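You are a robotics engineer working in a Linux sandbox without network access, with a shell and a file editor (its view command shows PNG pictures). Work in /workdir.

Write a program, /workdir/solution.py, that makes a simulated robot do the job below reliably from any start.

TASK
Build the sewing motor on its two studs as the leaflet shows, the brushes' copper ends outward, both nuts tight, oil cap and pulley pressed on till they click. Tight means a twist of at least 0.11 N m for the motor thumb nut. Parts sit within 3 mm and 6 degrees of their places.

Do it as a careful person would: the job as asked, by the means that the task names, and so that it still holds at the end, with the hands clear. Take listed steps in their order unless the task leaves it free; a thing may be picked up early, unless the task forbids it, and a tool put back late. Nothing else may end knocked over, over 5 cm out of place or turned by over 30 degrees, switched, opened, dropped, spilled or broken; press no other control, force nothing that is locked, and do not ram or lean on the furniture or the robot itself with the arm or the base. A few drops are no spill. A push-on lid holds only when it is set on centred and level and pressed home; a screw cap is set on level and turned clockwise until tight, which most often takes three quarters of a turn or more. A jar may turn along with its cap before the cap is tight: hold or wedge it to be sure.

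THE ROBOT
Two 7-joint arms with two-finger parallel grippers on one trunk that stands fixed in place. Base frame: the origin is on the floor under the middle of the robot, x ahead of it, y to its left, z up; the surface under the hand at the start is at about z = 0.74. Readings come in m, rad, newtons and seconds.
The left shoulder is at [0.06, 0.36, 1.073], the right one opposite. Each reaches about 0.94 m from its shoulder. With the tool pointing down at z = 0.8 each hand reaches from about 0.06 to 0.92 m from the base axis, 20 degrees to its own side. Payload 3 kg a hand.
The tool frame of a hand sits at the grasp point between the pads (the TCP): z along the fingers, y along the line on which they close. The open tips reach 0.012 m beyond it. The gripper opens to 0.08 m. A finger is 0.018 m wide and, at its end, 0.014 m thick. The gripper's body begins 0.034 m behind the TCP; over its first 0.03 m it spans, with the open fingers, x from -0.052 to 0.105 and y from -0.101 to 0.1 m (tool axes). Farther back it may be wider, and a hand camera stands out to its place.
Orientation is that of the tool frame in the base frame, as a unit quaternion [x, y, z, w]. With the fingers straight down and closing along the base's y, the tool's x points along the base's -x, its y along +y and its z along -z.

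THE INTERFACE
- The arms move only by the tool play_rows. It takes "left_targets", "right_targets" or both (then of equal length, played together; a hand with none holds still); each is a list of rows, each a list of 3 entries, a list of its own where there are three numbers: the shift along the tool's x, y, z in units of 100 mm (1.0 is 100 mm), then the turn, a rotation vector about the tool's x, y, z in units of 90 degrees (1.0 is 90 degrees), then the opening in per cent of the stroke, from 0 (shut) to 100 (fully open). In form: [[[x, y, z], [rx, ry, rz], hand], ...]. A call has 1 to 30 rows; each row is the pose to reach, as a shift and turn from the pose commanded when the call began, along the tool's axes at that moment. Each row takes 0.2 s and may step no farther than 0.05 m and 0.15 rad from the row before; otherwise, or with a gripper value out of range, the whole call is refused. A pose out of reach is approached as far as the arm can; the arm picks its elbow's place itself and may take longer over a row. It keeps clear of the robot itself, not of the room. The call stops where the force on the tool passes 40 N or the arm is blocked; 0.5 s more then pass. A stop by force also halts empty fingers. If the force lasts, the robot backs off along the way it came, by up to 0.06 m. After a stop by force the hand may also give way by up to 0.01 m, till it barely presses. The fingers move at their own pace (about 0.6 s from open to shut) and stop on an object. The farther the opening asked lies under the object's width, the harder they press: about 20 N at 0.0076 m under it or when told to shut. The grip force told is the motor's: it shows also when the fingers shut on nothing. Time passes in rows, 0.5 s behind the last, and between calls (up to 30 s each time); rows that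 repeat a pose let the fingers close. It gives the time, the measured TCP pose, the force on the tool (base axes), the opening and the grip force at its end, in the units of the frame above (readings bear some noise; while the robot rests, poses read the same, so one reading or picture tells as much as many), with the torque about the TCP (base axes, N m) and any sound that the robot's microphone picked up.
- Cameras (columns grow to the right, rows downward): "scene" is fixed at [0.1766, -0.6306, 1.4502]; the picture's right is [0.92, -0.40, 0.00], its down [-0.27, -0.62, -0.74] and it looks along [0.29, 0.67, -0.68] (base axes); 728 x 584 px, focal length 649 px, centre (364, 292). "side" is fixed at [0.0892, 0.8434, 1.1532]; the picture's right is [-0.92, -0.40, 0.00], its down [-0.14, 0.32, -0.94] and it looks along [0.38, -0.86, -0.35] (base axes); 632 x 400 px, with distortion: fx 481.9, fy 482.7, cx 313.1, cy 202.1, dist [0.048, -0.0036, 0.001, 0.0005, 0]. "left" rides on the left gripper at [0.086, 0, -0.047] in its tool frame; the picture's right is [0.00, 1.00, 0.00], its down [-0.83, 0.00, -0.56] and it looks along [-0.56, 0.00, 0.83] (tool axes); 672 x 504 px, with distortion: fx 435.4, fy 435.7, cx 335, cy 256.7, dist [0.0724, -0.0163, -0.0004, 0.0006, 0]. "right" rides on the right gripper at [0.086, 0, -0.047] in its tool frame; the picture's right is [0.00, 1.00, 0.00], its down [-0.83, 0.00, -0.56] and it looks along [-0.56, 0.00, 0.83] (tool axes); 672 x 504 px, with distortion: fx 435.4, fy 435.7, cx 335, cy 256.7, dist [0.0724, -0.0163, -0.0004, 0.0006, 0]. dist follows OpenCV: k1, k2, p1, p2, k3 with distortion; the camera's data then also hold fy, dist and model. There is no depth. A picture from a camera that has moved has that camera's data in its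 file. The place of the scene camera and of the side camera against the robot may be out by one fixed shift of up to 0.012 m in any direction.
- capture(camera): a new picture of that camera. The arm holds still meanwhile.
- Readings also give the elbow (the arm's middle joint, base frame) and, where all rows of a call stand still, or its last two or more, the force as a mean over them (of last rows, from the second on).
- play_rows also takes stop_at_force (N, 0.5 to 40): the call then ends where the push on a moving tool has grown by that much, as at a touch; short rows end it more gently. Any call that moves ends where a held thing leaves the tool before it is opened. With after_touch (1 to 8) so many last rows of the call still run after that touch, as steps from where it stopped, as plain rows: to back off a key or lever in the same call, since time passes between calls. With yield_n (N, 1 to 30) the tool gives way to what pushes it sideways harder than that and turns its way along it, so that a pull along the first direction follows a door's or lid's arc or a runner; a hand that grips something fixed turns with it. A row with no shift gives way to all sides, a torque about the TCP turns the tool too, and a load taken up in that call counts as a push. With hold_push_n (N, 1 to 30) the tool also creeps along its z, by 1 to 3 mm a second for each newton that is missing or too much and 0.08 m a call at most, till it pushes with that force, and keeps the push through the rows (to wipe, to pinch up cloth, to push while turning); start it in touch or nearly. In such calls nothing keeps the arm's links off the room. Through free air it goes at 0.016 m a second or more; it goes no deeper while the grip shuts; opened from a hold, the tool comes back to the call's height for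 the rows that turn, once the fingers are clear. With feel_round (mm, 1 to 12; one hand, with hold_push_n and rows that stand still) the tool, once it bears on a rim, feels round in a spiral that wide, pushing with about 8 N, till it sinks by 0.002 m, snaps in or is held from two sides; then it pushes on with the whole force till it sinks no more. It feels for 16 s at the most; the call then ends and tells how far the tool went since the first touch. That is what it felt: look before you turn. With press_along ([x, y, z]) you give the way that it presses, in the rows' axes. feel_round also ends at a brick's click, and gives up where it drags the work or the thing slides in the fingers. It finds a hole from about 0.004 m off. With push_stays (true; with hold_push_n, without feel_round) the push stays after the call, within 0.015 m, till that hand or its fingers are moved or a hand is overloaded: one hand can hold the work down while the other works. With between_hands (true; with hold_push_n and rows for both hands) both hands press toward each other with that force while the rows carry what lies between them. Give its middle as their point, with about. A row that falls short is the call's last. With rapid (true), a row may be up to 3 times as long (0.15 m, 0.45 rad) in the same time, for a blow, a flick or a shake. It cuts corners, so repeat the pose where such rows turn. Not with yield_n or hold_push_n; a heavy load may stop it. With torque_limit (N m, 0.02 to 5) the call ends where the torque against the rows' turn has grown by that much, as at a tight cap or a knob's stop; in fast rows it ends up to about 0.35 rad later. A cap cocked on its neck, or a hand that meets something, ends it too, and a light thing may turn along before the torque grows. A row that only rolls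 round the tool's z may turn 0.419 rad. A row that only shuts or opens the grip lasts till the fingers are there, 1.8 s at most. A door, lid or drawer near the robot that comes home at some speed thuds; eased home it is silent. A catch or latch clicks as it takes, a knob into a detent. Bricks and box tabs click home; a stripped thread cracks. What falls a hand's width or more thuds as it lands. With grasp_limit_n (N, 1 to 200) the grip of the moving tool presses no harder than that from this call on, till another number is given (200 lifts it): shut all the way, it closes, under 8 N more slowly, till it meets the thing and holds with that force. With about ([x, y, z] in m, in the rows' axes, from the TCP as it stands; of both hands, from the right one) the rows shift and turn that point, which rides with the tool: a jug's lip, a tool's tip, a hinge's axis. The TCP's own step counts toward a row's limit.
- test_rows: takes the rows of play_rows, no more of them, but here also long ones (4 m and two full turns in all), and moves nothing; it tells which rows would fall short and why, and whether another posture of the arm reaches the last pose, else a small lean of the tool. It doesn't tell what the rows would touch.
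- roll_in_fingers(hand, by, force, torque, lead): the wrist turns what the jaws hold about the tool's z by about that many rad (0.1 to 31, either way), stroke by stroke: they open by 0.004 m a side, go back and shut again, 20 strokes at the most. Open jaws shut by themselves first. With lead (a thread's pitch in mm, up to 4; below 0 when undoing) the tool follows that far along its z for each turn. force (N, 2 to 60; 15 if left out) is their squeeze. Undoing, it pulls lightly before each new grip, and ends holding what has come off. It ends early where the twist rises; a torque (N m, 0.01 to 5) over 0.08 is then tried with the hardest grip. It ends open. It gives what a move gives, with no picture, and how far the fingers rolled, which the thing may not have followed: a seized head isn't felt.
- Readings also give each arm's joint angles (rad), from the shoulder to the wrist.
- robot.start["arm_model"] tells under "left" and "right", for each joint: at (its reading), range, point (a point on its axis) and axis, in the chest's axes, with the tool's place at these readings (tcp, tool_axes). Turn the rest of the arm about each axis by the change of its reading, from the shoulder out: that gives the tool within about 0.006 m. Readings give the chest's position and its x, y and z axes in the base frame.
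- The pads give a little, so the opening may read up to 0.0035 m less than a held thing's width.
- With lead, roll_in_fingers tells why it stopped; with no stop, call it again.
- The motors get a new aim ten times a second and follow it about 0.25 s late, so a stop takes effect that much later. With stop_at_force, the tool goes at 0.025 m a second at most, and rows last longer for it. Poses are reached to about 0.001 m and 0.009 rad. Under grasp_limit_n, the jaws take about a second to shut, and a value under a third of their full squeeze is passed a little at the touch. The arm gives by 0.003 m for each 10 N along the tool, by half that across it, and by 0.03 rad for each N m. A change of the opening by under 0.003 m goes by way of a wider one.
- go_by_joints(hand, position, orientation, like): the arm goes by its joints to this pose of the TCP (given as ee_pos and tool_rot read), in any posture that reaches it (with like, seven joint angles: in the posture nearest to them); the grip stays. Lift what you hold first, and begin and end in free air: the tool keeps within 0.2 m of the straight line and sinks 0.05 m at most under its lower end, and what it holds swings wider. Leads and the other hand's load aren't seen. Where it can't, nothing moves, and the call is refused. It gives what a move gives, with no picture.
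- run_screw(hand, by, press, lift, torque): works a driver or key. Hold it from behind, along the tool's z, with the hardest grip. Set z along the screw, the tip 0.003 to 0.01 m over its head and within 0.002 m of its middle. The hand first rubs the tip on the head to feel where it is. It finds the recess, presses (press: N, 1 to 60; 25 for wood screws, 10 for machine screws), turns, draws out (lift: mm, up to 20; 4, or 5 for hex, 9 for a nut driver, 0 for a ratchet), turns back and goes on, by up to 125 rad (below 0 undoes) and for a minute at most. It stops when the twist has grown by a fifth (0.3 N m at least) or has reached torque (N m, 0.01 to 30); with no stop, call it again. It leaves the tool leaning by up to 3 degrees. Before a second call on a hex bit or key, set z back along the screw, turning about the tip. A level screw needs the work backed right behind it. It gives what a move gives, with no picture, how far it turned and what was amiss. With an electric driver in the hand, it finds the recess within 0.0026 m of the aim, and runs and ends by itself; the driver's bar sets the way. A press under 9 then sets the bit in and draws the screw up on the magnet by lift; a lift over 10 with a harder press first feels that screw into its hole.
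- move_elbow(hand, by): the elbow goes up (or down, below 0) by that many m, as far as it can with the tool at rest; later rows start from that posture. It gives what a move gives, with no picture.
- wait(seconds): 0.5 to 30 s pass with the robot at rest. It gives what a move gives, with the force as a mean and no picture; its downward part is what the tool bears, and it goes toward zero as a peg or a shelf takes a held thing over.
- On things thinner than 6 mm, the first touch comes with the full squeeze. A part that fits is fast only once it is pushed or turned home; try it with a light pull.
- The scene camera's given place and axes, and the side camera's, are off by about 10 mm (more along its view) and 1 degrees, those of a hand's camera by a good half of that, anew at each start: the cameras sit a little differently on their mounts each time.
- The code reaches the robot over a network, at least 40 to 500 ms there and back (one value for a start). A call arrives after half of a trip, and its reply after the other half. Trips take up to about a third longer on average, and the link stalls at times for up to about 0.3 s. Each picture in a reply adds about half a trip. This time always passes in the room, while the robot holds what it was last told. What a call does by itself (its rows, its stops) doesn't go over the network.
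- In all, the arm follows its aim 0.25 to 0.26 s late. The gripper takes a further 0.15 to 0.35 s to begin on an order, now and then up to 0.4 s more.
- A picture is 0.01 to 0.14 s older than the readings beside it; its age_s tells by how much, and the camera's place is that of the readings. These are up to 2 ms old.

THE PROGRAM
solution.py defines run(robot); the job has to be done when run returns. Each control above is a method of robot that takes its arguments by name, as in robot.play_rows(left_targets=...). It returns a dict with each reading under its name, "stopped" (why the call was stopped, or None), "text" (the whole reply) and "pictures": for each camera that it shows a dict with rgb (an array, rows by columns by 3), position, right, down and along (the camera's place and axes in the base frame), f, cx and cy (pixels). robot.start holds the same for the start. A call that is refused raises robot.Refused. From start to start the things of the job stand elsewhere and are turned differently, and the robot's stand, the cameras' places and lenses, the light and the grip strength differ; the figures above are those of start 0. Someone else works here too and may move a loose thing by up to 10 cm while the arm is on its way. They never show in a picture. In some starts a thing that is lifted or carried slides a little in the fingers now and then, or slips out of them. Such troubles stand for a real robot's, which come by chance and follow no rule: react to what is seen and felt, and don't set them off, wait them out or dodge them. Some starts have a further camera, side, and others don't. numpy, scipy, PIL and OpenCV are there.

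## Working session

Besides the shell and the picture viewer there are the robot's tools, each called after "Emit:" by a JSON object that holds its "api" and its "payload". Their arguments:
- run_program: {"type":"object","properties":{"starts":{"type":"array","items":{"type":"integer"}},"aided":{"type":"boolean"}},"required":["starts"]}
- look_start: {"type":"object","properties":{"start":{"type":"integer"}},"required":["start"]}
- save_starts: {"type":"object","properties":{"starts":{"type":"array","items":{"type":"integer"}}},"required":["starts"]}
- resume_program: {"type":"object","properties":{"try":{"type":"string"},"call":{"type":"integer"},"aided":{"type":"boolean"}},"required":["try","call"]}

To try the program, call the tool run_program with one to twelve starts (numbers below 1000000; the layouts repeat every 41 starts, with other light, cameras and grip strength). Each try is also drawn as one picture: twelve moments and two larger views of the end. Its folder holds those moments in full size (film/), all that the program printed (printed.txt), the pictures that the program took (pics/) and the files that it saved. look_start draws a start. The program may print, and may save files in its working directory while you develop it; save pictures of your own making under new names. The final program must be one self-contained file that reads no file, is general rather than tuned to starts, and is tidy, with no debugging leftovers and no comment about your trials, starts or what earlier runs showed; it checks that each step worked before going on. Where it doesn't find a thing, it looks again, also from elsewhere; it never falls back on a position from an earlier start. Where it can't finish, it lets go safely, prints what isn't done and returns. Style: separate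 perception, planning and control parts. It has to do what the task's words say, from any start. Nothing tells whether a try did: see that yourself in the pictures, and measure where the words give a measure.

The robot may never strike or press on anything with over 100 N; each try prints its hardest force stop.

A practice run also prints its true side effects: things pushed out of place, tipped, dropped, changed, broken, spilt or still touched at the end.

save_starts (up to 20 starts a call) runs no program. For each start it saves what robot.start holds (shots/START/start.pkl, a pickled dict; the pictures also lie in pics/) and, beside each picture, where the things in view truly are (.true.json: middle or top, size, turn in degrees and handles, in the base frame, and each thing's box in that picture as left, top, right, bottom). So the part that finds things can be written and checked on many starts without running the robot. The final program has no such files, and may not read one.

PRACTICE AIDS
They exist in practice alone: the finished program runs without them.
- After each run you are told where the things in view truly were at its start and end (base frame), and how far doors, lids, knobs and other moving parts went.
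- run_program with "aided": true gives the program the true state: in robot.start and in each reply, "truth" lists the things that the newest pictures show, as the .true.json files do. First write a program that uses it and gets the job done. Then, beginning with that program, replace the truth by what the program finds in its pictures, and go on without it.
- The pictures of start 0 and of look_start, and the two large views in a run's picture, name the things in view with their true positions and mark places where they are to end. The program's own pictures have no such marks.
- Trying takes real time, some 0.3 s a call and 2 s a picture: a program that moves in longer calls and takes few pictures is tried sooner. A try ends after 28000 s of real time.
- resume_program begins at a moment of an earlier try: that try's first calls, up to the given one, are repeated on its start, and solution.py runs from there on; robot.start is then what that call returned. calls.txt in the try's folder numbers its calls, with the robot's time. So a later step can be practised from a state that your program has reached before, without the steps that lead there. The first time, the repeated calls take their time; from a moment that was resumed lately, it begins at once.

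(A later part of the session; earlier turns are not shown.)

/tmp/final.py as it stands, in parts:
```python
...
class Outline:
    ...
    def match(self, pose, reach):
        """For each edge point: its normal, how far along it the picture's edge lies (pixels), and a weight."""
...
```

Emit:
{"api": "run_program", "payload": {"starts": [124,125,126,127,128,141,142,143,151,155,160], "aided": true}}

```text
start 124: the program ran to its end; ended at 604 s after 382 calls; force stops 0; side effects: none; picture: runs/029_start124/film.png
truly, at the start (base frame, m): lower end shield middle [0.615, 0.039, 0.825], turned -105.0 degrees; bearing bush middle [0.435, 0.208, 0.759], turned 88.0 degrees; felt oil wick middle [0.48, 0.226, 0.761], turned -90.0 degrees; bearing bush middle [0.541, 0.133, 0.759], turned 129.0 degrees; felt oil wick middle [0.48, -0.146, 0.761], turned -90.0 degrees; brush plate middle [0.575, 0.381, 0.76], turned 105.0 degrees; carbon brush middle [0.696, 0.088, 0.758], turned -107.0 degrees; carbon brush middle [0.553, 0.201, 0.758], turned 12.0 degrees; field stack middle [0.465, 0.415, 0.776], turned 162.0 degrees; armature middle [0.48, 0.171, 0.769], turned -111.0 degrees; cooling fan middle [0.56, -0.085, 0.762], turned -90.0 degrees; thrust washer middle [0.56, -0.155, 0.763], turned -90.0 degrees; upper end shield middle [0.65, -0.18, 0.764], turned -168.0 degrees; stud sleeve middle [0.48, -0.21, 0.761], turned -90.0 degrees; stud sleeve middle [0.48, -0.27, 0.761], turned -90.0 degrees; oil cap middle [0.455, 0.1, 0.757], turned -1.0 degrees
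truly, at the end (base frame, m): lower end shield middle [0.615, 0.039, 0.825], turned -105.0 degrees; bearing bush middle [0.435, 0.208, 0.759], turned 88.0 degrees; felt oil wick middle [0.55, -0.31, 0.755], turned -84.0 degrees; bearing bush middle [0.615, 0.039, 0.784], turned 85.0 degrees; felt oil wick middle [0.615, 0.039, 0.787], turned -64.0 degrees; brush plate middle [0.615, 0.04, 0.802], turned 75.0 degrees; carbon brush middle [0.638, 0.102, 0.755], turned 55.0 degrees; carbon brush middle [0.599, 0.044, 0.803], turned 75.0 degrees; field stack middle [0.465, 0.415, 0.776], turned 162.0 degrees; armature middle [0.48, 0.171, 0.769], turned -111.0 degrees; cooling fan middle [0.56, -0.085, 0.762], turned -90.0 degrees; thrust washer middle [0.56, -0.155, 0.763], turned -90.0 degrees; upper end shield middle [0.65, -0.18, 0.764], turned -168.0 degrees; stud sleeve middle [0.48, -0.21, 0.761], turned -90.0 degrees; stud sleeve middle [0.48, -0.27, 0.761], turned -90.0 degrees; oil cap middle [0.455, 0.1, 0.757], turned -1.0 degrees
[ 378  604] Not done: the second brush isn't fitted; the field stack isn't fitted; the armature isn't fitted; the fan isn't fitted; the thrust washer

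start 125: the program ran to its end; ended at 422 s after 274 calls; force stops 0; side effects: none; picture: runs/029_start125/film.png
truly, at the start (base frame, m): lower end shield middle [0.53, 0.034, 0.825], turned -87.0 degrees; bearing bush middle [0.242, -0.029, 0.747], turned 160.0 degrees; felt oil wick middle [0.33, 0.176, 0.761], turned -90.0 degrees; bearing bush middle [0.332, -0.044, 0.759], turned 73.0 degrees; felt oil wick middle [0.33, -0.196, 0.761], turned -90.0 degrees; brush plate middle [0.334, 0.037, 0.76], turned 54.0 degrees; carbon brush middle [0.404, 0.105, 0.758], turned 34.0 degrees; carbon brush middle [0.441, 0.061, 0.758], turned 46.0 degrees; field stack middle [0.545, 0.274, 0.776], turned 18.0 degrees; armature middle [0.384, 0.225, 0.769], turned -111.0 degrees; cooling fan middle [0.41, -0.135, 0.762], turned -90.0 degrees; thrust washer middle [0.41, -0.205, 0.763], turned -90.0 degrees; upper end shield middle [0.595, -0.343, 0.76], turned 85.0 degrees; stud sleeve middle [0.33, -0.26, 0.761], turned -90.0 degrees; stud sleeve middle [0.33, -0.32, 0.761], turned -90.0 degrees; oil cap middle [0.329, -0.393, 0.757], turned 8.0 degrees
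truly, at the end (base frame, m): lower end shield middle [0.53, 0.034, 0.825], turned -86.0 degrees; bearing bush middle [0.363, -0.061, 0.759], turned 116.0 degrees; felt oil wick middle [0.33, 0.176, 0.761], turned -90.0 degrees; bearing bush middle [0.531, 0.035, 0.787], turned -49.0 degrees; felt oil wick middle [0.33, -0.196, 0.761], turned -90.0 degrees; brush plate middle [0.334, 0.037, 0.76], turned 54.0 degrees; carbon brush middle [0.404, 0.105, 0.758], turned 34.0 degrees; carbon brush middle [0.441, 0.061, 0.758], turned 46.0 degrees; field stack middle [0.545, 0.274, 0.776], turned 18.0 degrees; armature middle [0.384, 0.225, 0.769], turned -111.0 degrees; cooling fan middle [0.41, -0.135, 0.762], turned -90.0 degrees; thrust washer middle [0.41, -0.205, 0.763], turned -90.0 degrees; upper end shield middle [0.595, -0.343, 0.76], turned 85.0 degrees; stud sleeve middle [0.33, -0.26, 0.761], turned -90.0 degrees; stud sleeve middle [0.33, -0.32, 0.761], turned -90.0 degrees; oil cap middle [0.329, -0.393, 0.757], turned 8.0 degrees
[ 270  421] Not done: the lower bush isn't fitted; the lower wick isn't fitted; the brush plate isn't fitted; the first brush isn't fitted; the second

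start 126: the program ran to its end; ended at 1456 s after 1077 calls; force stops 1, the hardest at 40 N; side effects: none; picture: runs/029_start126/film.png
truly, at the start (base frame, m): lower end shield middle [0.336, -0.004, 0.825], turned -16.0 degrees; bearing bush middle [0.284, -0.113, 0.759], turned 43.0 degrees; felt oil wick middle [0.33, 0.176, 0.761], turned -90.0 degrees; bearing bush middle [0.471, 0.171, 0.759], turned 29.0 degrees; felt oil wick middle [0.33, -0.196, 0.761], turned -90.0 degrees; brush plate middle [0.445, 0.346, 0.76], turned -95.0 degrees; carbon brush middle [0.243, 0.169, 0.746], turned 103.0 degrees; carbon brush middle [0.543, 0.045, 0.758], turned -9.0 degrees; field stack middle [0.482, -0.026, 0.776], turned 72.0 degrees; armature middle [0.519, 0.31, 0.77], turned -96.0 degrees; cooling fan middle [0.41, -0.135, 0.762], turned -90.0 degrees; thrust washer middle [0.41, -0.205, 0.763], turned -90.0 degrees; upper end shield middle [0.528, -0.14, 0.764], turned 95.0 degrees; stud sleeve middle [0.33, -0.26, 0.761], turned -90.0 degrees; stud sleeve middle [0.33, -0.32, 0.761], turned -90.0 degrees; oil cap middle [0.254, -0.34, 0.751], turned -69.0 degrees
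truly, at the end (base frame, m): lower end shield middle [0.337, -0.004, 0.825], turned -16.0 degrees; bearing bush middle [0.284, -0.113, 0.759], turned 43.0 degrees; felt oil wick middle [0.336, -0.003, 0.787], turned -141.0 degrees; felt oil wick middle [0.336, -0.005, 0.794], turned -7.0 degrees; brush plate middle [0.337, -0.003, 0.806], turned 164.0 degrees; carbon brush middle [0.504, 0.181, 0.758], turned -150.0 degrees; carbon brush middle [0.522, 0.061, 0.758], turned -150.0 degrees; field stack middle [0.482, -0.026, 0.776], turned 72.0 degrees; armature middle [0.519, 0.311, 0.769], turned -93.0 degrees; cooling fan middle [0.41, -0.135, 0.762], turned -90.0 degrees; thrust washer middle [0.41, -0.205, 0.763], turned -90.0 degrees; upper end shield middle [0.528, -0.14, 0.764], turned 95.0 degrees; stud sleeve middle [0.33, -0.26, 0.761], turned -90.0 degrees; stud sleeve middle [0.33, -0.32, 0.761], turned -90.0 degrees; oil cap middle [0.254, -0.34, 0.751], turned -68.0 degrees; motor thumb nut middle [0.59, -0.344, 0.747], turned 18.0 degrees
[1073 1456] Not done: the brush plate doesn't seem to be home; the first brush isn't fitted; the second brush isn't fitted; the field stack isn't fitt

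start 127: the program ran to its end; ended at 952 s after 522 calls; force stops 0; side effects: none; picture: runs/029_start127/film.png
truly, at the start (base frame, m): lower end shield middle [0.479, 0.072, 0.825], turned -36.0 degrees; bearing bush middle [0.338, 0.501, 0.748], turned 180.0 degrees; felt oil wick middle [0.33, 0.276, 0.761], turned -90.0 degrees; bearing bush middle [0.237, 0.274, 0.747], turned -26.0 degrees; felt oil wick middle [0.33, -0.096, 0.761], turned -90.0 degrees; brush plate middle [0.482, -0.08, 0.76], turned -82.0 degrees; carbon brush middle [0.291, 0.136, 0.758], turned -111.0 degrees; carbon brush middle [0.464, 0.425, 0.758], turned 72.0 degrees; field stack middle [0.401, 0.216, 0.776], turned 129.0 degrees; armature middle [0.413, 0.406, 0.769], turned -34.0 degrees; cooling fan middle [0.41, -0.035, 0.762], turned -90.0 degrees; thrust washer middle [0.41, -0.105, 0.763], turned -90.0 degrees; upper end shield middle [0.595, -0.232, 0.76], turned 126.0 degrees; stud sleeve middle [0.33, -0.16, 0.761], turned -90.0 degrees; stud sleeve middle [0.33, -0.22, 0.761], turned -90.0 degrees; oil cap middle [0.369, 0.037, 0.757], turned 139.0 degrees
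truly, at the end (base frame, m): lower end shield middle [0.479, 0.072, 0.825], turned -36.0 degrees; bearing bush middle [0.338, 0.501, 0.748], turned 180.0 degrees; felt oil wick middle [0.33, -0.096, 0.761], turned -90.0 degrees; brush plate middle [0.48, 0.072, 0.802], turned -36.0 degrees; field stack middle [0.479, 0.073, 0.834], turned 144.0 degrees; armature middle [0.465, 0.345, 0.815], turned -167.0 degrees; cooling fan middle [0.41, -0.035, 0.762], turned -90.0 degrees; thrust washer middle [0.41, -0.105, 0.763], turned -90.0 degrees; upper end shield middle [0.595, -0.232, 0.76], turned 126.0 degrees; stud sleeve middle [0.33, -0.16, 0.761], turned -90.0 degrees; stud sleeve middle [0.33, -0.22, 0.761], turned -90.0 degrees; oil cap middle [0.369, 0.037, 0.757], turned 139.0 degrees; motor thumb nut middle [0.241, -0.173, 0.747], turned 123.0 degrees; motor thumb nut middle [0.527, -0.24, 0.759], turned -70.0 degrees; belt pulley middle [0.344, -0.345, 0.748], turned 46.0 degrees; folded blue shorts middle [0.37, -0.622, 0.763], turned -90.0 degrees
[ 518  950] Not done: the lower wick doesn't seem to be home; the armature isn't fitted; the fan isn't fitted; the thrust washer isn't fitted; the upp

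start 128: the program ran to its end; ended at 323 s after 202 calls; force stops 0; side effects: mo brush is still touched; picture: runs/029_start128/film.png
truly, at the start (base frame, m): lower end shield middle [0.416, 0.08, 0.825], turned 29.0 degrees; bearing bush middle [0.513, 0.303, 0.759], turned 23.0 degrees; felt oil wick middle [0.33, 0.276, 0.761], turned -90.0 degrees; bearing bush middle [0.454, -0.017, 0.759], turned -23.0 degrees; felt oil wick middle [0.33, -0.096, 0.761], turned -90.0 degrees; brush plate middle [0.259, 0.426, 0.757], turned 23.0 degrees; carbon brush middle [0.506, 0.335, 0.758], turned -57.0 degrees; carbon brush middle [0.362, 0.473, 0.758], turned -46.0 degrees; field stack middle [0.255, 0.162, 0.773], turned 155.0 degrees; armature middle [0.474, 0.442, 0.769], turned 146.0 degrees; cooling fan middle [0.41, -0.035, 0.762], turned -90.0 degrees; thrust washer middle [0.41, -0.105, 0.763], turned -90.0 degrees; upper end shield middle [0.419, -0.196, 0.764], turned -90.0 degrees; stud sleeve middle [0.33, -0.16, 0.761], turned -90.0 degrees; stud sleeve middle [0.33, -0.22, 0.761], turned -90.0 degrees; oil cap middle [0.365, -0.305, 0.757], turned 106.0 degrees
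truly, at the end (base frame, m): lower end shield middle [0.416, 0.08, 0.825], turned 29.0 degrees; bearing bush middle [0.513, 0.303, 0.759], turned 23.0 degrees; felt oil wick middle [0.33, 0.276, 0.761], turned -90.0 degrees; felt oil wick middle [0.416, 0.08, 0.787], turned -75.0 degrees; brush plate middle [0.416, 0.08, 0.802], turned 29.0 degrees; carbon brush middle [0.407, 0.094, 0.803], turned 29.0 degrees; carbon brush middle [0.361, 0.473, 0.798], turned -46.0 degrees; field stack middle [0.255, 0.162, 0.773], turned 155.0 degrees; armature middle [0.474, 0.442, 0.769], turned 146.0 degrees; cooling fan middle [0.41, -0.035, 0.762], turned -90.0 degrees; thrust washer middle [0.41, -0.105, 0.763], turned -90.0 degrees; upper end shield middle [0.419, -0.196, 0.764], turned -90.0 degrees; stud sleeve middle [0.33, -0.16, 0.761], turned -90.0 degrees; stud sleeve middle [0.33, -0.22, 0.761], turned -90.0 degrees; oil cap middle [0.365, -0.305, 0.757], turned 106.0 degrees; motor thumb nut middle [0.237, -0.046, 0.747], turned 32.0 degrees
[ 198  320] Not done: the second brush isn't fitted; the field stack isn't fitted; the armature isn't fitted; the fan isn't fitted; the thrust washer

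start 141: the program ran to its end; ended at 1546 s after 833 calls; force stops 0; side effects: none; picture: runs/029_start141/film.png
truly, at the start (base frame, m): lower end shield middle [0.455, -0.06, 0.825], turned -90.0 degrees; bearing bush middle [0.354, 0.163, 0.759], turned -165.0 degrees; felt oil wick middle [0.33, 0.126, 0.761], turned -90.0 degrees; bearing bush middle [0.309, -0.122, 0.759], turned -77.0 degrees; felt oil wick middle [0.33, -0.246, 0.761], turned -90.0 degrees; brush plate middle [0.338, 0.252, 0.76], turned 170.0 degrees; carbon brush middle [0.253, 0.281, 0.746], turned 178.0 degrees; carbon brush middle [0.562, 0.027, 0.758], turned -102.0 degrees; field stack middle [0.259, -0.053, 0.774], turned 27.0 degrees; armature middle [0.415, 0.279, 0.77], turned -54.0 degrees; cooling fan middle [0.41, -0.185, 0.762], turned -90.0 degrees; thrust washer middle [0.41, -0.255, 0.763], turned -90.0 degrees; upper end shield middle [0.494, -0.195, 0.764], turned 113.0 degrees; stud sleeve middle [0.33, -0.31, 0.761], turned -90.0 degrees; stud sleeve middle [0.33, -0.37, 0.761], turned -90.0 degrees; oil cap middle [0.473, -0.447, 0.757], turned 94.0 degrees
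truly, at the end (base frame, m): lower end shield middle [0.455, -0.06, 0.825], turned -91.0 degrees; brush plate middle [0.456, -0.06, 0.802], turned 89.0 degrees; field stack middle [0.456, -0.06, 0.834], turned -91.0 degrees; upper end shield middle [0.456, -0.06, 0.864], turned 89.0 degrees; stud sleeve middle [0.456, -0.033, 0.882], turned -79.0 degrees; oil cap middle [0.456, -0.06, 0.882], turned -175.0 degrees; motor thumb nut middle [0.456, -0.034, 0.894], turned -69.0 degrees; motor thumb nut middle [0.455, -0.087, 0.894], turned -20.0 degrees; belt pulley middle [0.456, -0.06, 0.897], turned 137.0 degrees; folded red t-shirt middle [0.365, 0.65, 0.771], turned -89.0 degrees; folded blue shorts middle [0.37, -0.772, 0.763], turned -90.0 degrees; folded red t-shirt middle [0.375, 0.655, 0.75], turned -91.0 degrees; folded blue shorts middle [0.356, -0.78, 0.747], turned -91.0 degrees; blue shorts middle [0.596, -0.595, 0.771]
[ 829 1544] The motor is built.

start 142: the program ran to its end; ended at 1443 s after 750 calls; force stops 1, the hardest at 40 N; side effects: none; picture: runs/029_start142/film.png
truly, at the start (base frame, m): lower end shield middle [0.387, 0.068, 0.825], turned 70.0 degrees; bearing bush middle [0.289, -0.053, 0.759], turned -101.0 degrees; felt oil wick middle [0.33, 0.226, 0.761], turned -90.0 degrees; bearing bush middle [0.531, 0.141, 0.759], turned -101.0 degrees; felt oil wick middle [0.33, -0.146, 0.761], turned -90.0 degrees; brush plate middle [0.441, 0.232, 0.76], turned -100.0 degrees; carbon brush middle [0.382, 0.179, 0.758], turned -158.0 degrees; carbon brush middle [0.249, 0.161, 0.743], turned 46.0 degrees; field stack middle [0.49, 0.389, 0.776], turned -7.0 degrees; armature middle [0.352, 0.375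, 0.769], turned 63.0 degrees; cooling fan middle [0.41, -0.085, 0.762], turned -90.0 degrees; thrust washer middle [0.41, -0.155, 0.763], turned -90.0 degrees; upper end shield middle [0.578, -0.275, 0.764], turned -136.0 degrees; stud sleeve middle [0.33, -0.21, 0.761], turned -90.0 degrees; stud sleeve middle [0.33, -0.27, 0.761], turned -90.0 degrees; oil cap middle [0.468, -0.157, 0.757], turned 75.0 degrees
truly, at the end (base frame, m): lower end shield middle [0.387, 0.068, 0.825], turned 70.0 degrees; bearing bush middle [0.289, -0.053, 0.759], turned -101.0 degrees; felt oil wick middle [0.33, -0.146, 0.761], turned -90.0 degrees; brush plate middle [0.386, 0.068, 0.802], turned -110.0 degrees; field stack middle [0.387, 0.068, 0.834], turned -111.0 degrees; armature middle [0.457, 0.287, 0.816], turned -125.0 degrees; cooling fan middle [0.41, -0.085, 0.762], turned -90.0 degrees; thrust washer middle [0.41, -0.155, 0.763], turned -90.0 degrees; upper end shield middle [0.504, -0.268, 0.764], turned -134.0 degrees; stud sleeve middle [0.33, -0.21, 0.761], turned -90.0 degrees; stud sleeve middle [0.33, -0.27, 0.761], turned -90.0 degrees; oil cap middle [0.468, -0.157, 0.757], turned 75.0 degrees; motor thumb nut middle [0.276, -0.251, 0.759], turned 148.0 degrees; motor thumb nut middle [0.292, -0.326, 0.759], turned 95.0 degrees; belt pulley middle [0.249, -0.114, 0.751], turned -89.0 degrees; folded blue shorts middle [0.37, -0.672, 0.763], turned -90.0 degrees
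[ 746 1440] Not done: the armature isn't fitted; the fan isn't fitted; the thrust washer isn't fitted; the upper shield isn't fitted; the upper bush i

start 143: the program ran to its end; ended at 1598 s after 852 calls; force stops 1, the hardest at 40 N; side effects: none; picture: runs/029_start143/film.png
truly, at the start (base frame, m): lower end shield middle [0.386, 0.072, 0.825], turned 63.0 degrees; bearing bush middle [0.287, 0.01, 0.759], turned -170.0 degrees; felt oil wick middle [0.33, 0.226, 0.761], turned -90.0 degrees; bearing bush middle [0.526, -0.274, 0.759], turned -2.0 degrees; felt oil wick middle [0.33, -0.146, 0.761], turned -90.0 degrees; brush plate middle [0.272, 0.359, 0.76], turned -178.0 degrees; carbon brush middle [0.344, 0.323, 0.758], turned -104.0 degrees; carbon brush middle [0.568, 0.247, 0.758], turned -34.0 degrees; field stack middle [0.499, 0.154, 0.776], turned 2.0 degrees; armature middle [0.538, 0.3, 0.769], turned -147.0 degrees; cooling fan middle [0.41, -0.085, 0.762], turned -90.0 degrees; thrust washer middle [0.41, -0.155, 0.763], turned -90.0 degrees; upper end shield middle [0.513, 0.051, 0.764], turned -40.0 degrees; stud sleeve middle [0.33, -0.21, 0.761], turned -90.0 degrees; stud sleeve middle [0.33, -0.27, 0.761], turned -90.0 degrees; oil cap middle [0.353, -0.351, 0.757], turned 170.0 degrees
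truly, at the end (base frame, m): lower end shield middle [0.386, 0.072, 0.825], turned 63.0 degrees; brush plate middle [0.385, 0.072, 0.802], turned -117.0 degrees; carbon brush middle [0.37, 0.08, 0.803], turned 63.0 degrees; field stack middle [0.386, 0.071, 0.834], turned 63.0 degrees; cooling fan middle [0.385, 0.072, 0.861], turned -71.0 degrees; upper end shield middle [0.385, 0.072, 0.864], turned -117.0 degrees; stud sleeve middle [0.398, 0.095, 0.882], turned -57.0 degrees; oil cap middle [0.386, 0.072, 0.882], turned -143.0 degrees; motor thumb nut middle [0.374, 0.048, 0.894], turned 167.0 degrees; motor thumb nut middle [0.398, 0.095, 0.894], turned -83.0 degrees; belt pulley middle [0.385, 0.072, 0.897], turned -59.0 degrees; folded blue shorts middle [0.37, -0.672, 0.763], turned -90.0 degrees; folded red t-shirt middle [0.365, 0.75, 0.771], turned -89.0 degrees; folded blue shorts middle [0.356, -0.68, 0.747], turned -91.0 degrees
[ 848 1596] The motor is built.

start 151: the program ran to its end; ended at 1668 s after 958 calls; force stops 0; side effects: none; picture: runs/029_start151/film.png
truly, at the start (base frame, m): lower end shield middle [0.715, -0.049, 0.825], turned -99.0 degrees; bearing bush middle [0.538, 0.129, 0.759], turned -114.0 degrees; felt oil wick middle [0.58, 0.126, 0.761], turned -90.0 degrees; bearing bush middle [0.7, -0.414, 0.759], turned -173.0 degrees; felt oil wick middle [0.58, -0.246, 0.761], turned -90.0 degrees; brush plate middle [0.649, 0.114, 0.76], turned -100.0 degrees; carbon brush middle [0.678, 0.297, 0.758], turned -90.0 degrees; carbon brush middle [0.81, 0.155, 0.758], turned -134.0 degrees; field stack middle [0.549, 0.223, 0.776], turned 39.0 degrees; armature middle [0.632, 0.282, 0.769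], turned -122.0 degrees; cooling fan middle [0.66, -0.185, 0.762], turned -90.0 degrees; thrust washer middle [0.66, -0.255, 0.763], turned -90.0 degrees; upper end shield middle [0.579, -0.125, 0.764], turned 1.0 degrees; stud sleeve middle [0.58, -0.31, 0.761], turned -90.0 degrees; stud sleeve middle [0.58, -0.37, 0.761], turned -90.0 degrees; oil cap middle [0.524, -0.293, 0.757], turned 82.0 degrees
truly, at the end (base frame, m): lower end shield middle [0.715, -0.048, 0.825], turned -99.0 degrees; brush plate middle [0.715, -0.049, 0.802], turned -99.0 degrees; carbon brush middle [0.699, -0.046, 0.803], turned 81.0 degrees; field stack middle [0.716, -0.049, 0.834], turned -100.0 degrees; cooling fan middle [0.715, -0.049, 0.861], turned 20.0 degrees; upper end shield middle [0.716, -0.049, 0.864], turned 80.0 degrees; stud sleeve middle [0.711, -0.074, 0.882], turned -64.0 degrees; stud sleeve middle [0.72, -0.022, 0.882], turned -66.0 degrees; oil cap middle [0.716, -0.049, 0.882], turned 103.0 degrees; motor thumb nut middle [0.711, -0.074, 0.894], turned 55.0 degrees; motor thumb nut middle [0.72, -0.022, 0.894], turned 59.0 degrees; belt pulley middle [0.715, -0.049, 0.897], turned 69.0 degrees; folded red t-shirt middle [0.615, 0.65, 0.771], turned -89.0 degrees
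[ 954 1666] The motor is built.

start 155: the program ran to its end; ended at 584 s after 317 calls; force stops 0; side effects: none; picture: runs/029_start155/film.png
truly, at the start (base frame, m): lower end shield middle [0.553, 0.057, 0.825], turned 9.0 degrees; bearing bush middle [0.4, 0.246, 0.747], turned 114.0 degrees; felt oil wick middle [0.48, 0.276, 0.761], turned -90.0 degrees; bearing bush middle [0.709, 0.18, 0.759], turned 47.0 degrees; felt oil wick middle [0.48, -0.096, 0.761], turned -90.0 degrees; brush plate middle [0.555, 0.439, 0.76], turned 86.0 degrees; carbon brush middle [0.391, 0.32, 0.746], turned -55.0 degrees; carbon brush middle [0.607, 0.386, 0.758], turned -159.0 degrees; field stack middle [0.469, 0.361, 0.776], turned -147.0 degrees; armature middle [0.448, 0.114, 0.769], turned 141.0 degrees; cooling fan middle [0.56, -0.035, 0.762], turned -90.0 degrees; thrust washer middle [0.56, -0.105, 0.763], turned -90.0 degrees; upper end shield middle [0.679, -0.025, 0.764], turned 108.0 degrees; stud sleeve middle [0.48, -0.16, 0.761], turned -90.0 degrees; stud sleeve middle [0.48, -0.22, 0.761], turned -90.0 degrees; oil cap middle [0.502, -0.268, 0.757], turned 57.0 degrees
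truly, at the end (base frame, m): lower end shield middle [0.553, 0.057, 0.825], turned 9.0 degrees; bearing bush middle [0.4, 0.246, 0.747], turned 114.0 degrees; felt oil wick middle [0.553, 0.058, 0.787], turned -126.0 degrees; felt oil wick middle [0.572, 0.261, 0.755], turned -57.0 degrees; brush plate middle [0.553, 0.058, 0.802], turned 9.0 degrees; carbon brush middle [0.55, 0.075, 0.803], turned 9.0 degrees; carbon brush middle [0.607, 0.386, 0.758], turned -159.0 degrees; field stack middle [0.549, 0.352, 0.776], turned -154.0 degrees; armature middle [0.448, 0.114, 0.769], turned 141.0 degrees; thrust washer middle [0.56, -0.105, 0.763], turned -90.0 degrees; upper end shield middle [0.679, -0.025, 0.764], turned 108.0 degrees; stud sleeve middle [0.48, -0.16, 0.761], turned -90.0 degrees; stud sleeve middle [0.48, -0.22, 0.761], turned -90.0 degrees; oil cap middle [0.502, -0.268, 0.757], turned 57.0 degrees; motor thumb nut middle [0.758, -0.217, 0.747], turned 8.0 degrees; motor thumb nut middle [0.431, -0.039, 0.759], turned -121.0 degrees
[ 313  581] Not done: the second brush isn't fitted; the field stack isn't fitted; the armature isn't fitted; the fan isn't fitted; the thrust washer

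start 160: the program ran to its end; ended at 1932 s after 1115 calls; force stops 1, the hardest at 40 N; side effects: none; picture: runs/029_start160/film.png
truly, at the start (base frame, m): lower end shield middle [0.279, 0.117, 0.825], turned 83.0 degrees; bearing bush middle [0.367, 0.394, 0.759], turned -93.0 degrees; felt oil wick middle [0.33, 0.326, 0.761], turned -90.0 degrees; bearing bush middle [0.236, 0.321, 0.747], turned -1.0 degrees; felt oil wick middle [0.33, -0.046, 0.761], turned -90.0 degrees; brush plate middle [0.407, 0.332, 0.76], turned -13.0 degrees; carbon brush middle [0.248, 0.35, 0.746], turned -40.0 degrees; carbon brush middle [0.515, 0.373, 0.758], turned 177.0 degrees; field stack middle [0.524, 0.119, 0.776], turned -100.0 degrees; armature middle [0.396, 0.505, 0.769], turned 9.0 degrees; cooling fan middle [0.41, 0.015, 0.762], turned -90.0 degrees; thrust washer middle [0.41, -0.055, 0.763], turned -90.0 degrees; upper end shield middle [0.515, -0.036, 0.764], turned 31.0 degrees; stud sleeve middle [0.33, -0.11, 0.761], turned -90.0 degrees; stud sleeve middle [0.33, -0.17, 0.761], turned -90.0 degrees; oil cap middle [0.578, -0.212, 0.757], turned -42.0 degrees
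truly, at the end (base frame, m): lower end shield middle [0.28, 0.117, 0.825], turned 82.0 degrees; brush plate middle [0.279, 0.117, 0.802], turned 82.0 degrees; field stack middle [0.28, 0.117, 0.834], turned -98.0 degrees; upper end shield middle [0.279, 0.117, 0.864], turned 82.0 degrees; stud sleeve middle [0.283, 0.143, 0.882], turned -75.0 degrees; oil cap middle [0.28, 0.117, 0.882], turned -37.0 degrees; motor thumb nut middle [0.276, 0.09, 0.894], turned 123.0 degrees; motor thumb nut middle [0.283, 0.143, 0.894], turned -128.0 degrees; belt pulley middle [0.279, 0.117, 0.897], turned -87.0 degrees; folded blue shorts middle [0.37, -0.572, 0.763], turned -90.0 degrees; folded blue shorts middle [0.356, -0.581, 0.747], turned -91.0 degrees; folded red t-shirt middle [0.365, 0.85, 0.771], turned -89.0 degrees; folded red t-shirt middle [0.375, 0.854, 0.75], turned -91.0 degrees; blue shorts middle [0.596, -0.395, 0.771]; red t-shirt middle [0.615, 0.675, 0.776]
[1111 1930] The motor is built.
```

```bash
cd /workdir; cat > dev/lg.sh <<'E'
#!/bin/bash
# lg.sh RUN from to [width]: log lines of calls from..to
f=$(ls -d /workdir/runs/$1* | tail -1)/log.txt
awk -v a=$2 -v b=$3 '{ if (match($0,/^\[ *[0-9]+/)) n=substr($0,2,RLENGTH-1)+0; if (n>=a && n<=b) print }' $f | sed -e 's/stopped ([a-z]* hand): //' -e 's/  */ /g' -e 's/\[ /[/g' -e 's/ \]/]/g' -e 's/ T \[[^]]*\]//' -e 's/FORCE.*measured one/FORCE/' -e 's/play_rows //' -e 's/ (the readings are from.*//'| cut -c1-${4:-170}
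E
chmod +x dev/lg.sh; for s in 124 125 128 155; do echo "#### $s"; grep -v "^\[.*\]  " runs/029_start$s/log.txt | cut -c1-150 | awk '{k=$0; sub(/^\[[^]]*\]/,"",k); sub(/real [0-9]*/,"",k); if (!(k in seen) || seen[k]<2) print; seen[k]++}' | head -30; done
```

```text
#### 124
[  64   94] == lower bush real 186
[ 105  171] == lower wick real 285
[ 123  197] lower wick: the right arm didn't get there (stopped in row 3 (right hand): the force on the tool changed by as much as was asked; the comm
[ 132  209] == lower wick real 349
[ 148  229] lower wick: the lower wick has slid in the fingers
[ 174  263] lower wick: the right arm didn't get there (stopped in row 3 (right hand): the force on the tool changed by as much as was asked; the comm
[ 191  284] lower wick: the grip on the oil wick is 0.0 mm wide
[ 252  363] == brush plate real 566
[ 278  398] == first brush real 623
[ 309  439] == second brush real 672
[ 336  474] == second brush real 723
[ 349  491] second brush: the carbon brush slipped out
[ 350  492] the left arm was stopped on its way (stopped (left hand): the held thing left the tool; the commanded pose is now the measured one)
[ 359  511] second brush: the second brush isn't in its place
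[ 362  515] second brush: no way to take the carbon brush
[ 365  528] second brush: no way to take the carbon brush
[ 378  604] Not done: the second brush isn't fitted; the field stack isn't fitted; the armature isn't fitted; the fan isn't fitted; the thrust washer 
[ 378  604] END real 900 cpu 137
#### 125
[  63   88] == lower bush real 246
[ 102  176] lower bush: the lower bush isn't in its place
[ 106  182] == lower bush real 353
[ 126  214] lower bush: the right arm didn't get there (stopped in row 4 (right hand): the force on the tool changed by as much as was asked; the comm
[ 151  251] lower bush: the right arm didn't get there (stopped in row 4 (right hand): the force on the tool changed by as much as was asked; the comm
[ 270  421] Not done: the lower bush isn't fitted; the lower wick isn't fitted; the brush plate isn't fitted; the first brush isn't fitted; the second
[ 270  421] END real 642 cpu 54
#### 128
[  58   90] == lower bush real 277
[  87  158] == lower wick real 355
[ 112  192] == brush plate real 405
[ 133  226] == brush plate real 449
[ 159  262] == first brush real 509
[ 187  306] == second brush real 561
[ 198  320] second brush: no clear way for the left arm
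[ 198  320] second brush: no clear way for the left arm
[ 198  320] no clear way for the left arm
[ 198  320] no clear way for the left arm
[ 198  320] Not done: the second brush isn't fitted; the field stack isn't fitted; the armature isn't fitted; the fan isn't fitted; the thrust washer 
[ 198  320] END real 577 cpu 60
#### 155
[  60  116] == lower bush real 248
[  92  202] == lower wick real 351
[ 111  234] lower wick: the left arm didn't get there (stopped in row 3 (left hand): the force on the tool changed by as much as was asked; the comman
[ 120  249] == lower wick real 428
[ 146  290] == brush plate real 477
[ 174  336] == first brush real 552
[ 199  382] == first brush real 601
[ 238  447] == second brush real 683
[ 246  464] second brush: the fingers didn't get round the carbon brush
[ 251  472] == second brush real 713
[ 259  487] second brush: the fingers didn't get round the carbon brush
[ 313  581] Not done: the second brush isn't fitted; the field stack isn't fitted; the armature isn't fitted; the fan isn't fitted; the thrust washer 
[ 313  581] END real 822 cpu 63
```

```bash
cd /workdir && dev/lg.sh 029_start124 64 135 190; echo ...; dev/lg.sh 029_start124 309 364 190
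```

```text
[64 94] found motor base at [615. 39.2 73.2] tilt 0 yaw 75 m0.00 truth-[0. -0.2 -0.2] tilt0
[64 94] found field stack at [464.4 414.8 23.8] tilt 0 yaw 163 m0.54 truth-[0.6 0.2 0.2] tilt0
[64 94] found armature at [480. 170. 16.9] tilt 90 yaw -21 m0.46 truth-[0. 1. 0.1] tilt90
[64 94] found upper shield at [649.9 -179.8 12.3] tilt 0 yaw 12 m0.52 truth-[0.1 -0.2 -0.3] tilt0
[64 94] found brush plate at [574.7 381.1 8.] tilt 0 yaw 105 m0.61 truth-[0.3 -0.1 0.] tilt0
[64 94] found oil cap at [454.9 100. 5.] tilt 0 yaw 1 m0.67 truth-[0.1 0. -0.] tilt0
[64 94] found bearing bush at [541. 132.8 7.] tilt 0 yaw 0 m0.65 truth-[0. 0.2 -0.] tilt0
[64 94] found bearing bush at [434.8 207.5 7.] tilt 0 yaw -1 m0.56 truth-[0.2 0.5 -0.] tilt0
[64 94] found thumb nut at [459.9 -34. 7.] tilt 0 yaw -2 m0.55 
[64 94] found carbon brush at [553.1 200.5 5.9] tilt 0 yaw 12 m0.51 truth-[-0.1 0.5 0.1] tilt0
[64 94] found pulley at [687. -327. 7.9] tilt 0 yaw -3 m0.48 
[64 94] found thumb nut at [621.2 -392.5 -5.] tilt 180 yaw 180 m0.47 
[64 94] found carbon brush at [695.2 87.8 5.9] tilt 0 yaw -106 m0.42 truth-[0.8 0.2 0.1] tilt0
[64 94] == lower bush real 186
[64 94] plan right bearing bush lean -0 head -60 c0.3 open+14 
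[69 129] resight bearing bush at [540.9 133.2 7.] tilt 0 yaw -0 m0.70 truth-[0.1 -0.2 -0.] tilt0 moved [-0.1 0.4 0.]
[73 134] settled in 1: left [-0.3 -0.]
[76 137] gripped w14.6 in hand [0.5 -0. 21.4] vs [0.4 -0. 21.4] m0.48 grip 37.0 truth-[0.1 -0.2 -0.] tilt0
[81 142] load m0.66 w14.6 truth-[0.2 -0.6 -0.4] tilt0
[81 142] miss(tool) [0.6 -0.2] z194.8 pose-aim [-0.1 0.3 -0.3] base [614.9 38.9] 75.36 m0.52 F [0.28 -0.09 -0.31]
[85 151] load m0.41 w14.6 truth-[-0.3 -0.5 0.1] tilt0
[85 151] miss(tool) [0.5 1.2] z58.3 pose-aim [-0.9 -1. 0.2] base [615. 39.2] 75.53 m0.40 F [-0.19 0.12 -0.17]
[98 164] settled in 13: left [0.1 -0.]
[100 165] load m0.44 w14.6 truth-[0. -0.4 -0.3] tilt0
[100 165] miss(tool) [0.1 0.1] z58.7 pose-aim [0.2 0.4 -0.2] base [614.9 39.3] 75.52 m0.40 F [-0.22 -0.08 -0.02]
[105 171] seated bearing bush at [615.3 38.8 32.2] tilt 1 yaw 75 m0.45 truth-[-0.3 0.2 -0.2] tilt0 off [0.1 -0. 0.2]
[105 171] == lower wick real 285
[105 171] plan right oil wick lean -0 head -116 c0.2 open+14 
[110 177] resight oil wick at [480. -145.6 9.4] tilt 0 yaw 13 m0.66 truth-[-0. -0.4 -0.4] tilt0 moved [0.1 0.2 -0.]
[116 184] gripped w26.8 in hand [-0.4 -0.1 14.7] vs [0.2 -0.2 14.7] m0.53 grip 37.1 truth-[-0.2 -1. 0.6] tilt0
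[121 190] load m0.39 w26.7 truth-[-0.3 -1.4 0.7] tilt0
[121 190] miss(tool) [1.7 0.1] z187.6 pose-aim [-0.2 0.4 -0.3] base [614.7 38.9] 75.45 m0.53 F [-0.1 -0.08 -0.09]
[123 197] . z89.5 F [-0.3 1.2 -0.7] stopped in row 3 (right hand): FORCE; lies on the row's line, as far along as t
[123 197] lower wick: the right arm didn't get there (stopped in row 3 (right hand): the force on the tool changed by as much as was asked; the commanded pose now lies on the row's line, as 
[124 199] > set_down
[128 203] load m0.46 w26.7 truth-[-0.8 -0.5 0.1] tilt0
[130 206] . z14.2 F [0.1 -0.9 0.7] stopped in row 5 (right hand): FORCE; lies on the row's line, as far along as t
[132 209] == lower wick real 349
[132 209] plan right oil wick lean 0 head -105 c0.7 open+14 
...
[309 439] seated carbon brush at [598.4 44. 51.3] tilt 2 yaw 75 m0.62 truth-[0.6 -0. -0.3] tilt0 off [-0.2 0.5 0.6]
[309 439] == second brush real 672
[309 439] plan left carbon brush lean -0 head 164 c0.5 open+14 PUT lean 0 tilt 0 at [531.8 291.2]
[314 447] resight carbon brush at [695.4 87.5 5.9] tilt 0 yaw -106 m0.31 truth-[0.6 0.5 0.1] tilt0 moved [0.3 -0.2 0.]
[320 454] gripped w5.7 in hand [-0.6 -0. 13.3] vs [-0.1 -0.1 13.3] m0.39 grip 36.9 truth-[-0. 0.5 0.1] tilt0
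[321 455] > set_down
[326 461] load m0.42 w5.7 SLID [-3.9 -0. 2.8] 14.5 deg truth-[-1.3 4. 3.1] tilt0
[329 465] load m0.52 w5.7 SLID [2.7 -0. -2.1] 14.2 deg truth-[-1.9 0.3 1.1] tilt15
[332 468] load m0.48 w5.7 truth-[-1.6 0.3 1.2] tilt1
[334 472] . z13.3 F [-0.6 0.4 0.2] stopped in row 5 (left hand): FORCE; lies on the row's line, as far along as th
[336 474] == second brush real 723
[336 474] plan left carbon brush lean 0 head -106 c0.2 open+14 
[340 479] resight carbon brush at [530.6 292.1 5.9] tilt 0 yaw -105 m0.55 truth-[0.4 -0.1 0.1] tilt0 moved [-1.2 1. 0.]
[346 486] gripped w14.5 in hand [0.6 0.2 17.4] vs [0.7 0.2 17.4] m0.43 grip 36.8 truth-[0.4 -0.3 0.1] tilt0
[349 491] . go_by_joints z190.2 F [0. -0.9 -0.2] the held thing left the tool; the commanded pose is now the measured one heard: thud
[349 491] second brush: the carbon brush slipped out
[350 492] . go_by_joints z190.2 F [-0.7 -0.5 -0.8] the held thing left the tool; the commanded pose is now the measured one
[350 492] the left arm was stopped on its way (the held thing left the tool; the commanded pose is now the measured one)
[355 503] seated carbon brush at [631. 34.8 50.] tilt 1 yaw -106 m0.12 truth-[-32. 9.2 1.] tilt0 off [-0.3 -0.3 -0.7]
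[359 511] seated carbon brush at [631.1 35.8 50.3] tilt 0 yaw -105 m0.18 truth-[-32.1 8.2 0.7] tilt0 off [0. 0.9 -0.4]
[359 511] second brush: the second brush isn't in its place
[359 511] > look_near
[362 515] refresh 1 views: [('field stack', np.float64(0.54)), ('armature', np.float64(0.46)), ('upper shield', np.float64(0.52)), ('oil cap', np.float64(0.67)), ('bearing bush', np.float64(
[362 515] == second brush real 771
[362 515] second brush: no way to take the carbon brush
[362 515] > look_near
```

```bash
cd /workdir && grep -h "slipped\|SLID" runs/029_start*/log.txt | wc -l; for s in 124 125 126 127 128 141 142 143 151 155 160; do echo $s slips $(grep -c "slipped out" runs/029_start$s/log.txt) slid $(grep -c SLID runs/029_start$s/log.txt) grips $(grep -c "gripped w" runs/029_start$s/log.txt) $(grep -o "grip [0-9.]* " runs/029_start$s/log.txt | head -1); done; dev/lg.sh 029_start125 64 127 170
```

```text
31
124 slips 1 slid 3 grips 10 grip 37.0
125 slips 0 slid 0 grips 7 grip 43.1
126 slips 0 slid 2 grips 22 grip 38.0
127 slips 3 slid 3 grips 12 grip 26.4
128 slips 0 slid 0 grips 6 grip 30.2
141 slips 0 slid 2 grips 21 grip 27.1
142 slips 4 slid 9 grips 19 grip 32.9
143 slips 0 slid 1 grips 21 grip 31.9
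151 slips 0 slid 0 grips 24 grip 30.6
155 slips 0 slid 0 grips 6 grip 32.0
160 slips 0 slid 3 grips 27 grip 24.4
[68 124] resight bearing bush at [332. -43.9 7.] tilt 0 yaw -0 m0.63 truth-[0. -0.1 -0.] tilt0 moved [-0. 0.1 0.]
[72 131] settled in 1: left [0.3 0.1]
[75 133] gripped w14.6 in hand [0.3 -0.1 21.1] vs [1. 0.2 21.1] m0.48 grip 43.1 truth-[0.8 0.1 -0.] tilt0
[80 140] load m0.57 w14.6 truth-[0.3 -0.9 0.1] tilt1
[80 140] miss(tool) [0.9 0.6] z194.0 pose-aim [-0.3 -0.6 0.5] base [530.2 33.9] 93.63 m0.51 F [-0.05 -0.06 0.21]
[84 149] load m0.42 w14.6 truth-[0.2 -0.3 0.3] tilt0
[84 149] miss(tool) [0.4 -2.1] z57.8 pose-aim [-0.8 1.7 0.7] base [530. 34.] 93.42 m0.45 F [0.14 -0.08 -0.2]
[85 151] settled in 1: left [-0. 0.]
[87 152] load m0.28 w14.6 truth-[-0.1 -1. 0.9] tilt0
[87 152] miss(tool) [-0.1 0.1] z59.2 pose-aim [-0.4 0.7 -0.7] base [530. 34.1] 93.45 m0.43 F [-0.07 -0.08 0.05]
[92 160] seated bearing bush at [530. 33.9 30.6] tilt 0 yaw 93 m0.18 truth-[1. 1.1 5.4] tilt40 off [-0.2 -0. -1.4]
[97 167] seated bearing bush at [529.9 33.9 37.] tilt 1 yaw 93 m0.20 truth-[1.1 1.1 -1.] tilt40 off [-0.2 0.1 5.]
[102 176] seated bearing bush at [530.1 33.4 30.1] tilt 2 yaw 94 m0.19 truth-[0.9 1.6 5.9] tilt40 off [0.1 -0.3 -1.9]
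[102 176] lower bush: the lower bush isn't in its place
[102 176] > look_near
[106 182] refresh 1 views: [('field stack', np.float64(0.66)), ('armature', np.float64(0.48)), ('upper shield', np.float64(0.52)), ('brush plate', np.float64(0.7)), ('oil
[106 182] == lower bush real 353
[106 182] plan right bearing bush lean 0 head -45 c1.2 open+14 
[111 191] resight bearing bush at [242.2 -29.1 -5.] tilt 0 yaw -0 m0.73 truth-[-0.2 0.1 -0.] tilt180 moved [0.2 -0. 0.]
[116 198] settled in 2: left [0.6 0.3]
[119 200] gripped w14.7 in hand [1.1 0.1 21.3] vs [1.7 0.2 21.3] m0.57 grip 42.7 truth-[0.2 -0.4 -0.] tilt180
[124 206] load m0.58 w14.7 truth-[-0.3 -0.7 -0.2] tilt180
[124 206] miss(tool) [-0.2 0.1] z194.5 pose-aim [-0.1 -0.3 0.] base [530.1 33.9] 93.58 m0.49 F [-0.05 -0.16 0.04]
[126 214] . z65.2 F [-0.4 -1.2 0.2] stopped in row 4 (right hand): FORCE; lies on the row's line, as far along as t
[126 214] lower bush: the right arm didn't get there (stopped in row 4 (right hand): the force on the tool changed by as much as was asked; the commanded pose now lies on
[127 217] > set_down
```

```bash
cd /workdir && dev/lg.sh 029_start126 60 260 150 | grep -v "found\|settled" | head -90
```

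```text
[65 89] == lower bush real 296
[65 89] plan right bearing bush lean 0 head 45 c0.7 open+14 
[69 125] resight bearing bush at [471.1 171.2 7.] tilt 0 yaw -0 m0.71 truth-[-0.1 -0.2 -0.] tilt0 moved [-0.2 0.1 0.]
[80 137] gripped w14.5 in hand [0.2 -0.1 21.2] vs [1.1 -0. 21.2] m0.50 grip 38.0 truth-[0.5 0.3 -0.] tilt0
[84 142] load m0.62 w14.5 truth-[0.4 -0.2 0.8] tilt0
[84 142] miss(tool) [0.6 0.1] z194.4 pose-aim [0.1 -0. 0.1] base [336.2 -4.1] 163.49 m0.55 F [0.11 0.07 -0.05]
[88 151] load m0.39 w14.5 truth-[0.7 0.1 0.5] tilt0
[88 151] miss(tool) [-1. 1.] z57.7 pose-aim [0.9 -1.3 0.8] base [336.1 -3.8] 163.84 m0.39 F [0.07 0.03 -0.07]
[114 176] load m0.39 w14.5 truth-[0.4 -0.1 0.7] tilt0
[114 176] miss(tool) [0.3 -0.9] z59.5 pose-aim [-0. 0.5 -1.] base [336.1 -4.1] 163.91 m0.38 F [-0.04 -0.01 0.07]
[132 196] seated bearing bush at [336. -3.8 32.] tilt 1 yaw 164 m0.11 truth-[-0. 0.8 4.] tilt44 off [-0. -0. -0.]
[137 203] seated bearing bush at [336.1 -4. 31.3] tilt 1 yaw 163 m0.22 truth-[-0.1 1. 4.7] tilt44 off [-0.2 0. -0.7]
[142 212] seated bearing bush at [336. -3.7 32.6] tilt 1 yaw 164 m0.20 truth-[0. 0.7 3.4] tilt44 off [-0. 0.1 0.6]
[142 212] == lower wick real 452
[142 212] plan right oil wick lean -0 head 58 c0.4 open+14 
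[145 217] lower wick: the right arm didn't get there (out of reach)
[145 217] == lower wick real 456
[145 217] plan right oil wick lean -0 head 28 c2.1 open+14 
[148 220] resight oil wick at [330.2 176.2 9.4] tilt 0 yaw -1 m0.70 truth-[-0.2 -0.2 -0.4] tilt0 moved [0.2 0.2 -0.]
[154 227] gripped w26.7 in hand [-0.1 -0.2 14.1] vs [1.2 -0.2 14.1] m0.53 grip 37.5 truth-[0.9 0.4 0.6] tilt0
[159 232] load m0.38 w26.7 truth-[0.8 -0.2 0.2] tilt0
[159 232] miss(tool) [1.3 0.1] z187.5 pose-aim [-0. 0.5 -0.2] base [336.4 -4.] 163.48 m0.52 F [0.25 0.27 0.19]
[163 241] load m0.53 w26.7 truth-[1.4 -0.4 0.6] tilt0
[163 241] miss(tool) [-0.2 -1.4] z59.1 pose-aim [-0.4 2. -0.6] base [335.9 -4.] 163.68 m0.40 F [0.1 0.18 -0.37]
[169 248] seated oil wick at [336.6 -3. 42.5] tilt 6 yaw 164 m0.61 truth-[0.4 0. 0.5] tilt12 off [0.2 0.9 7.5]
[174 255] seated oil wick at [336.5 -4. 43.8] tilt 7 yaw 163 m0.65 truth-[0.5 1. -0.8] tilt12 off [-0.1 -0.1 8.8]
[179 264] seated oil wick at [336.5 -4.3 41.6] tilt 10 yaw 164 m0.68 truth-[0.5 1.3 1.4] tilt12 off [-0.3 -0.2 6.6]
[179 264] > press_down
[181 267] lower wick: the right arm didn't get there (out of reach)
[181 267] == lower wick real 512
[181 267] plan left oil wick lean 0 head 78 c0.7 open+14 
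[188 281] resight oil wick at [330. -195.8 9.4] tilt 0 yaw 3 m0.70 truth-[0. -0.2 -0.4] tilt0 moved [-0. 0.3 -0.]
[195 290] gripped w26.5 in hand [0.1 0. 13.5] vs [0.7 -0.5 13.5] m0.57 grip 38.2 truth-[-0.4 0.5 0.6] tilt0
[200 296] load m0.38 w26.5 truth-[-0.6 0.2 0.6] tilt1
[200 296] miss(tool) [0.4 -0.2] z187.5 pose-aim [0.3 -0.2 -0.2] base [336.1 -4.1] 163.56 m0.56 F [0. -0.17 -0.04]
[202 303] . z89.6 F [0.8 -0.5 -0.9] stopped in row 3 (left hand): FORCE; lies on the row's line, as far along as th
[202 303] lower wick: the left arm didn't get there (stopped in row 3 (left hand): the force on the tool changed by as much as was asked; the commande
[203 305] > set_down
[207 308] load m0.53 w26.5 truth-[-0.9 0.4 0.4] tilt0
[211 314] == lower wick real 565
[211 314] plan left oil wick lean 0 head 180 c0.0 open+14 
[215 317] resight oil wick at [442.1 161.4 3.4] tilt 0 yaw -0 m0.62 truth-[-0.1 -0.4 -0.4] tilt0 moved [-0.1 0.4 0.]
[222 325] gripped w26.6 in hand [-1.3 -0.1 14.7] vs [0.8 0.2 14.7] m0.51 grip 38.5 truth-[-2.2 -0.1 1.6] tilt2
[227 330] load m0.40 w26.6 truth-[-2.1 0.9 0.8] tilt2
[227 330] miss(tool) [2. 0.2] z187.5 pose-aim [-0.1 -0.1 -0.2] base [336.2 -3.9] 163.55 m0.55 F [0.09 0.05 0.21]
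[229 337] . z59.9 F [-2. 1.2 2.3] stopped in row 3 (left hand): FORCE; lies on the row's line, as far along as th
[229 337] lower wick: the left arm didn't get there (stopped in row 3 (left hand): the force on the tool changed by as much as was asked; the commande
[230 340] > set_down
[234 343] load m0.48 w26.6 truth-[-1.8 0. 1.4] tilt2
[236 346] . z13.8 F [-0.2 0.1 0.6] stopped in row 5 (left hand): FORCE; lies on the row's line, as far along as th
[238 349] == lower wick real 609
[238 349] plan left oil wick lean -0 head 180 c0.0 open+14 
[242 352] resight oil wick at [436.3 160.6 3.4] tilt 0 yaw 0 m0.62 truth-[0.7 -0.6 -0.4] tilt0 moved [-5.8 -0.4 0.]
[242 352] == lower wick real 613
[242 352] plan left oil wick lean 0 head 180 c0.0 open+14 
[245 355] resight oil wick at [436.4 160.4 3.4] tilt 0 yaw 104 m0.61 truth-[0.6 -0.4 -0.4] tilt0 moved [0.1 -0.2 0.]
[252 363] gripped w26.8 in hand [-1.1 -0.1 14.6] vs [0.9 -0.1 14.6] m0.46 grip 38.4 truth-[-2.5 -0.3 1.6] tilt3
[257 368] load m0.37 w26.8 truth-[-2.1 0.8 1.6] tilt3
[257 368] miss(tool) [2.1 0.2] z187.6 pose-aim [-0.3 -0.2 -0.3] base [336.2 -3.8] 163.60 m0.55 F [0.27 -0.03 0.03]
[259 374] . z101.0 F [-0.7 0.8 1.3] stopped in row 3 (left hand): FORCE; lies on the row's line, as far along as th
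[259 374] lower wick: the left arm didn't get there (stopped in row 3 (left hand): the force on the tool changed by as much as was asked; the commande
[260 376] > set_down
```

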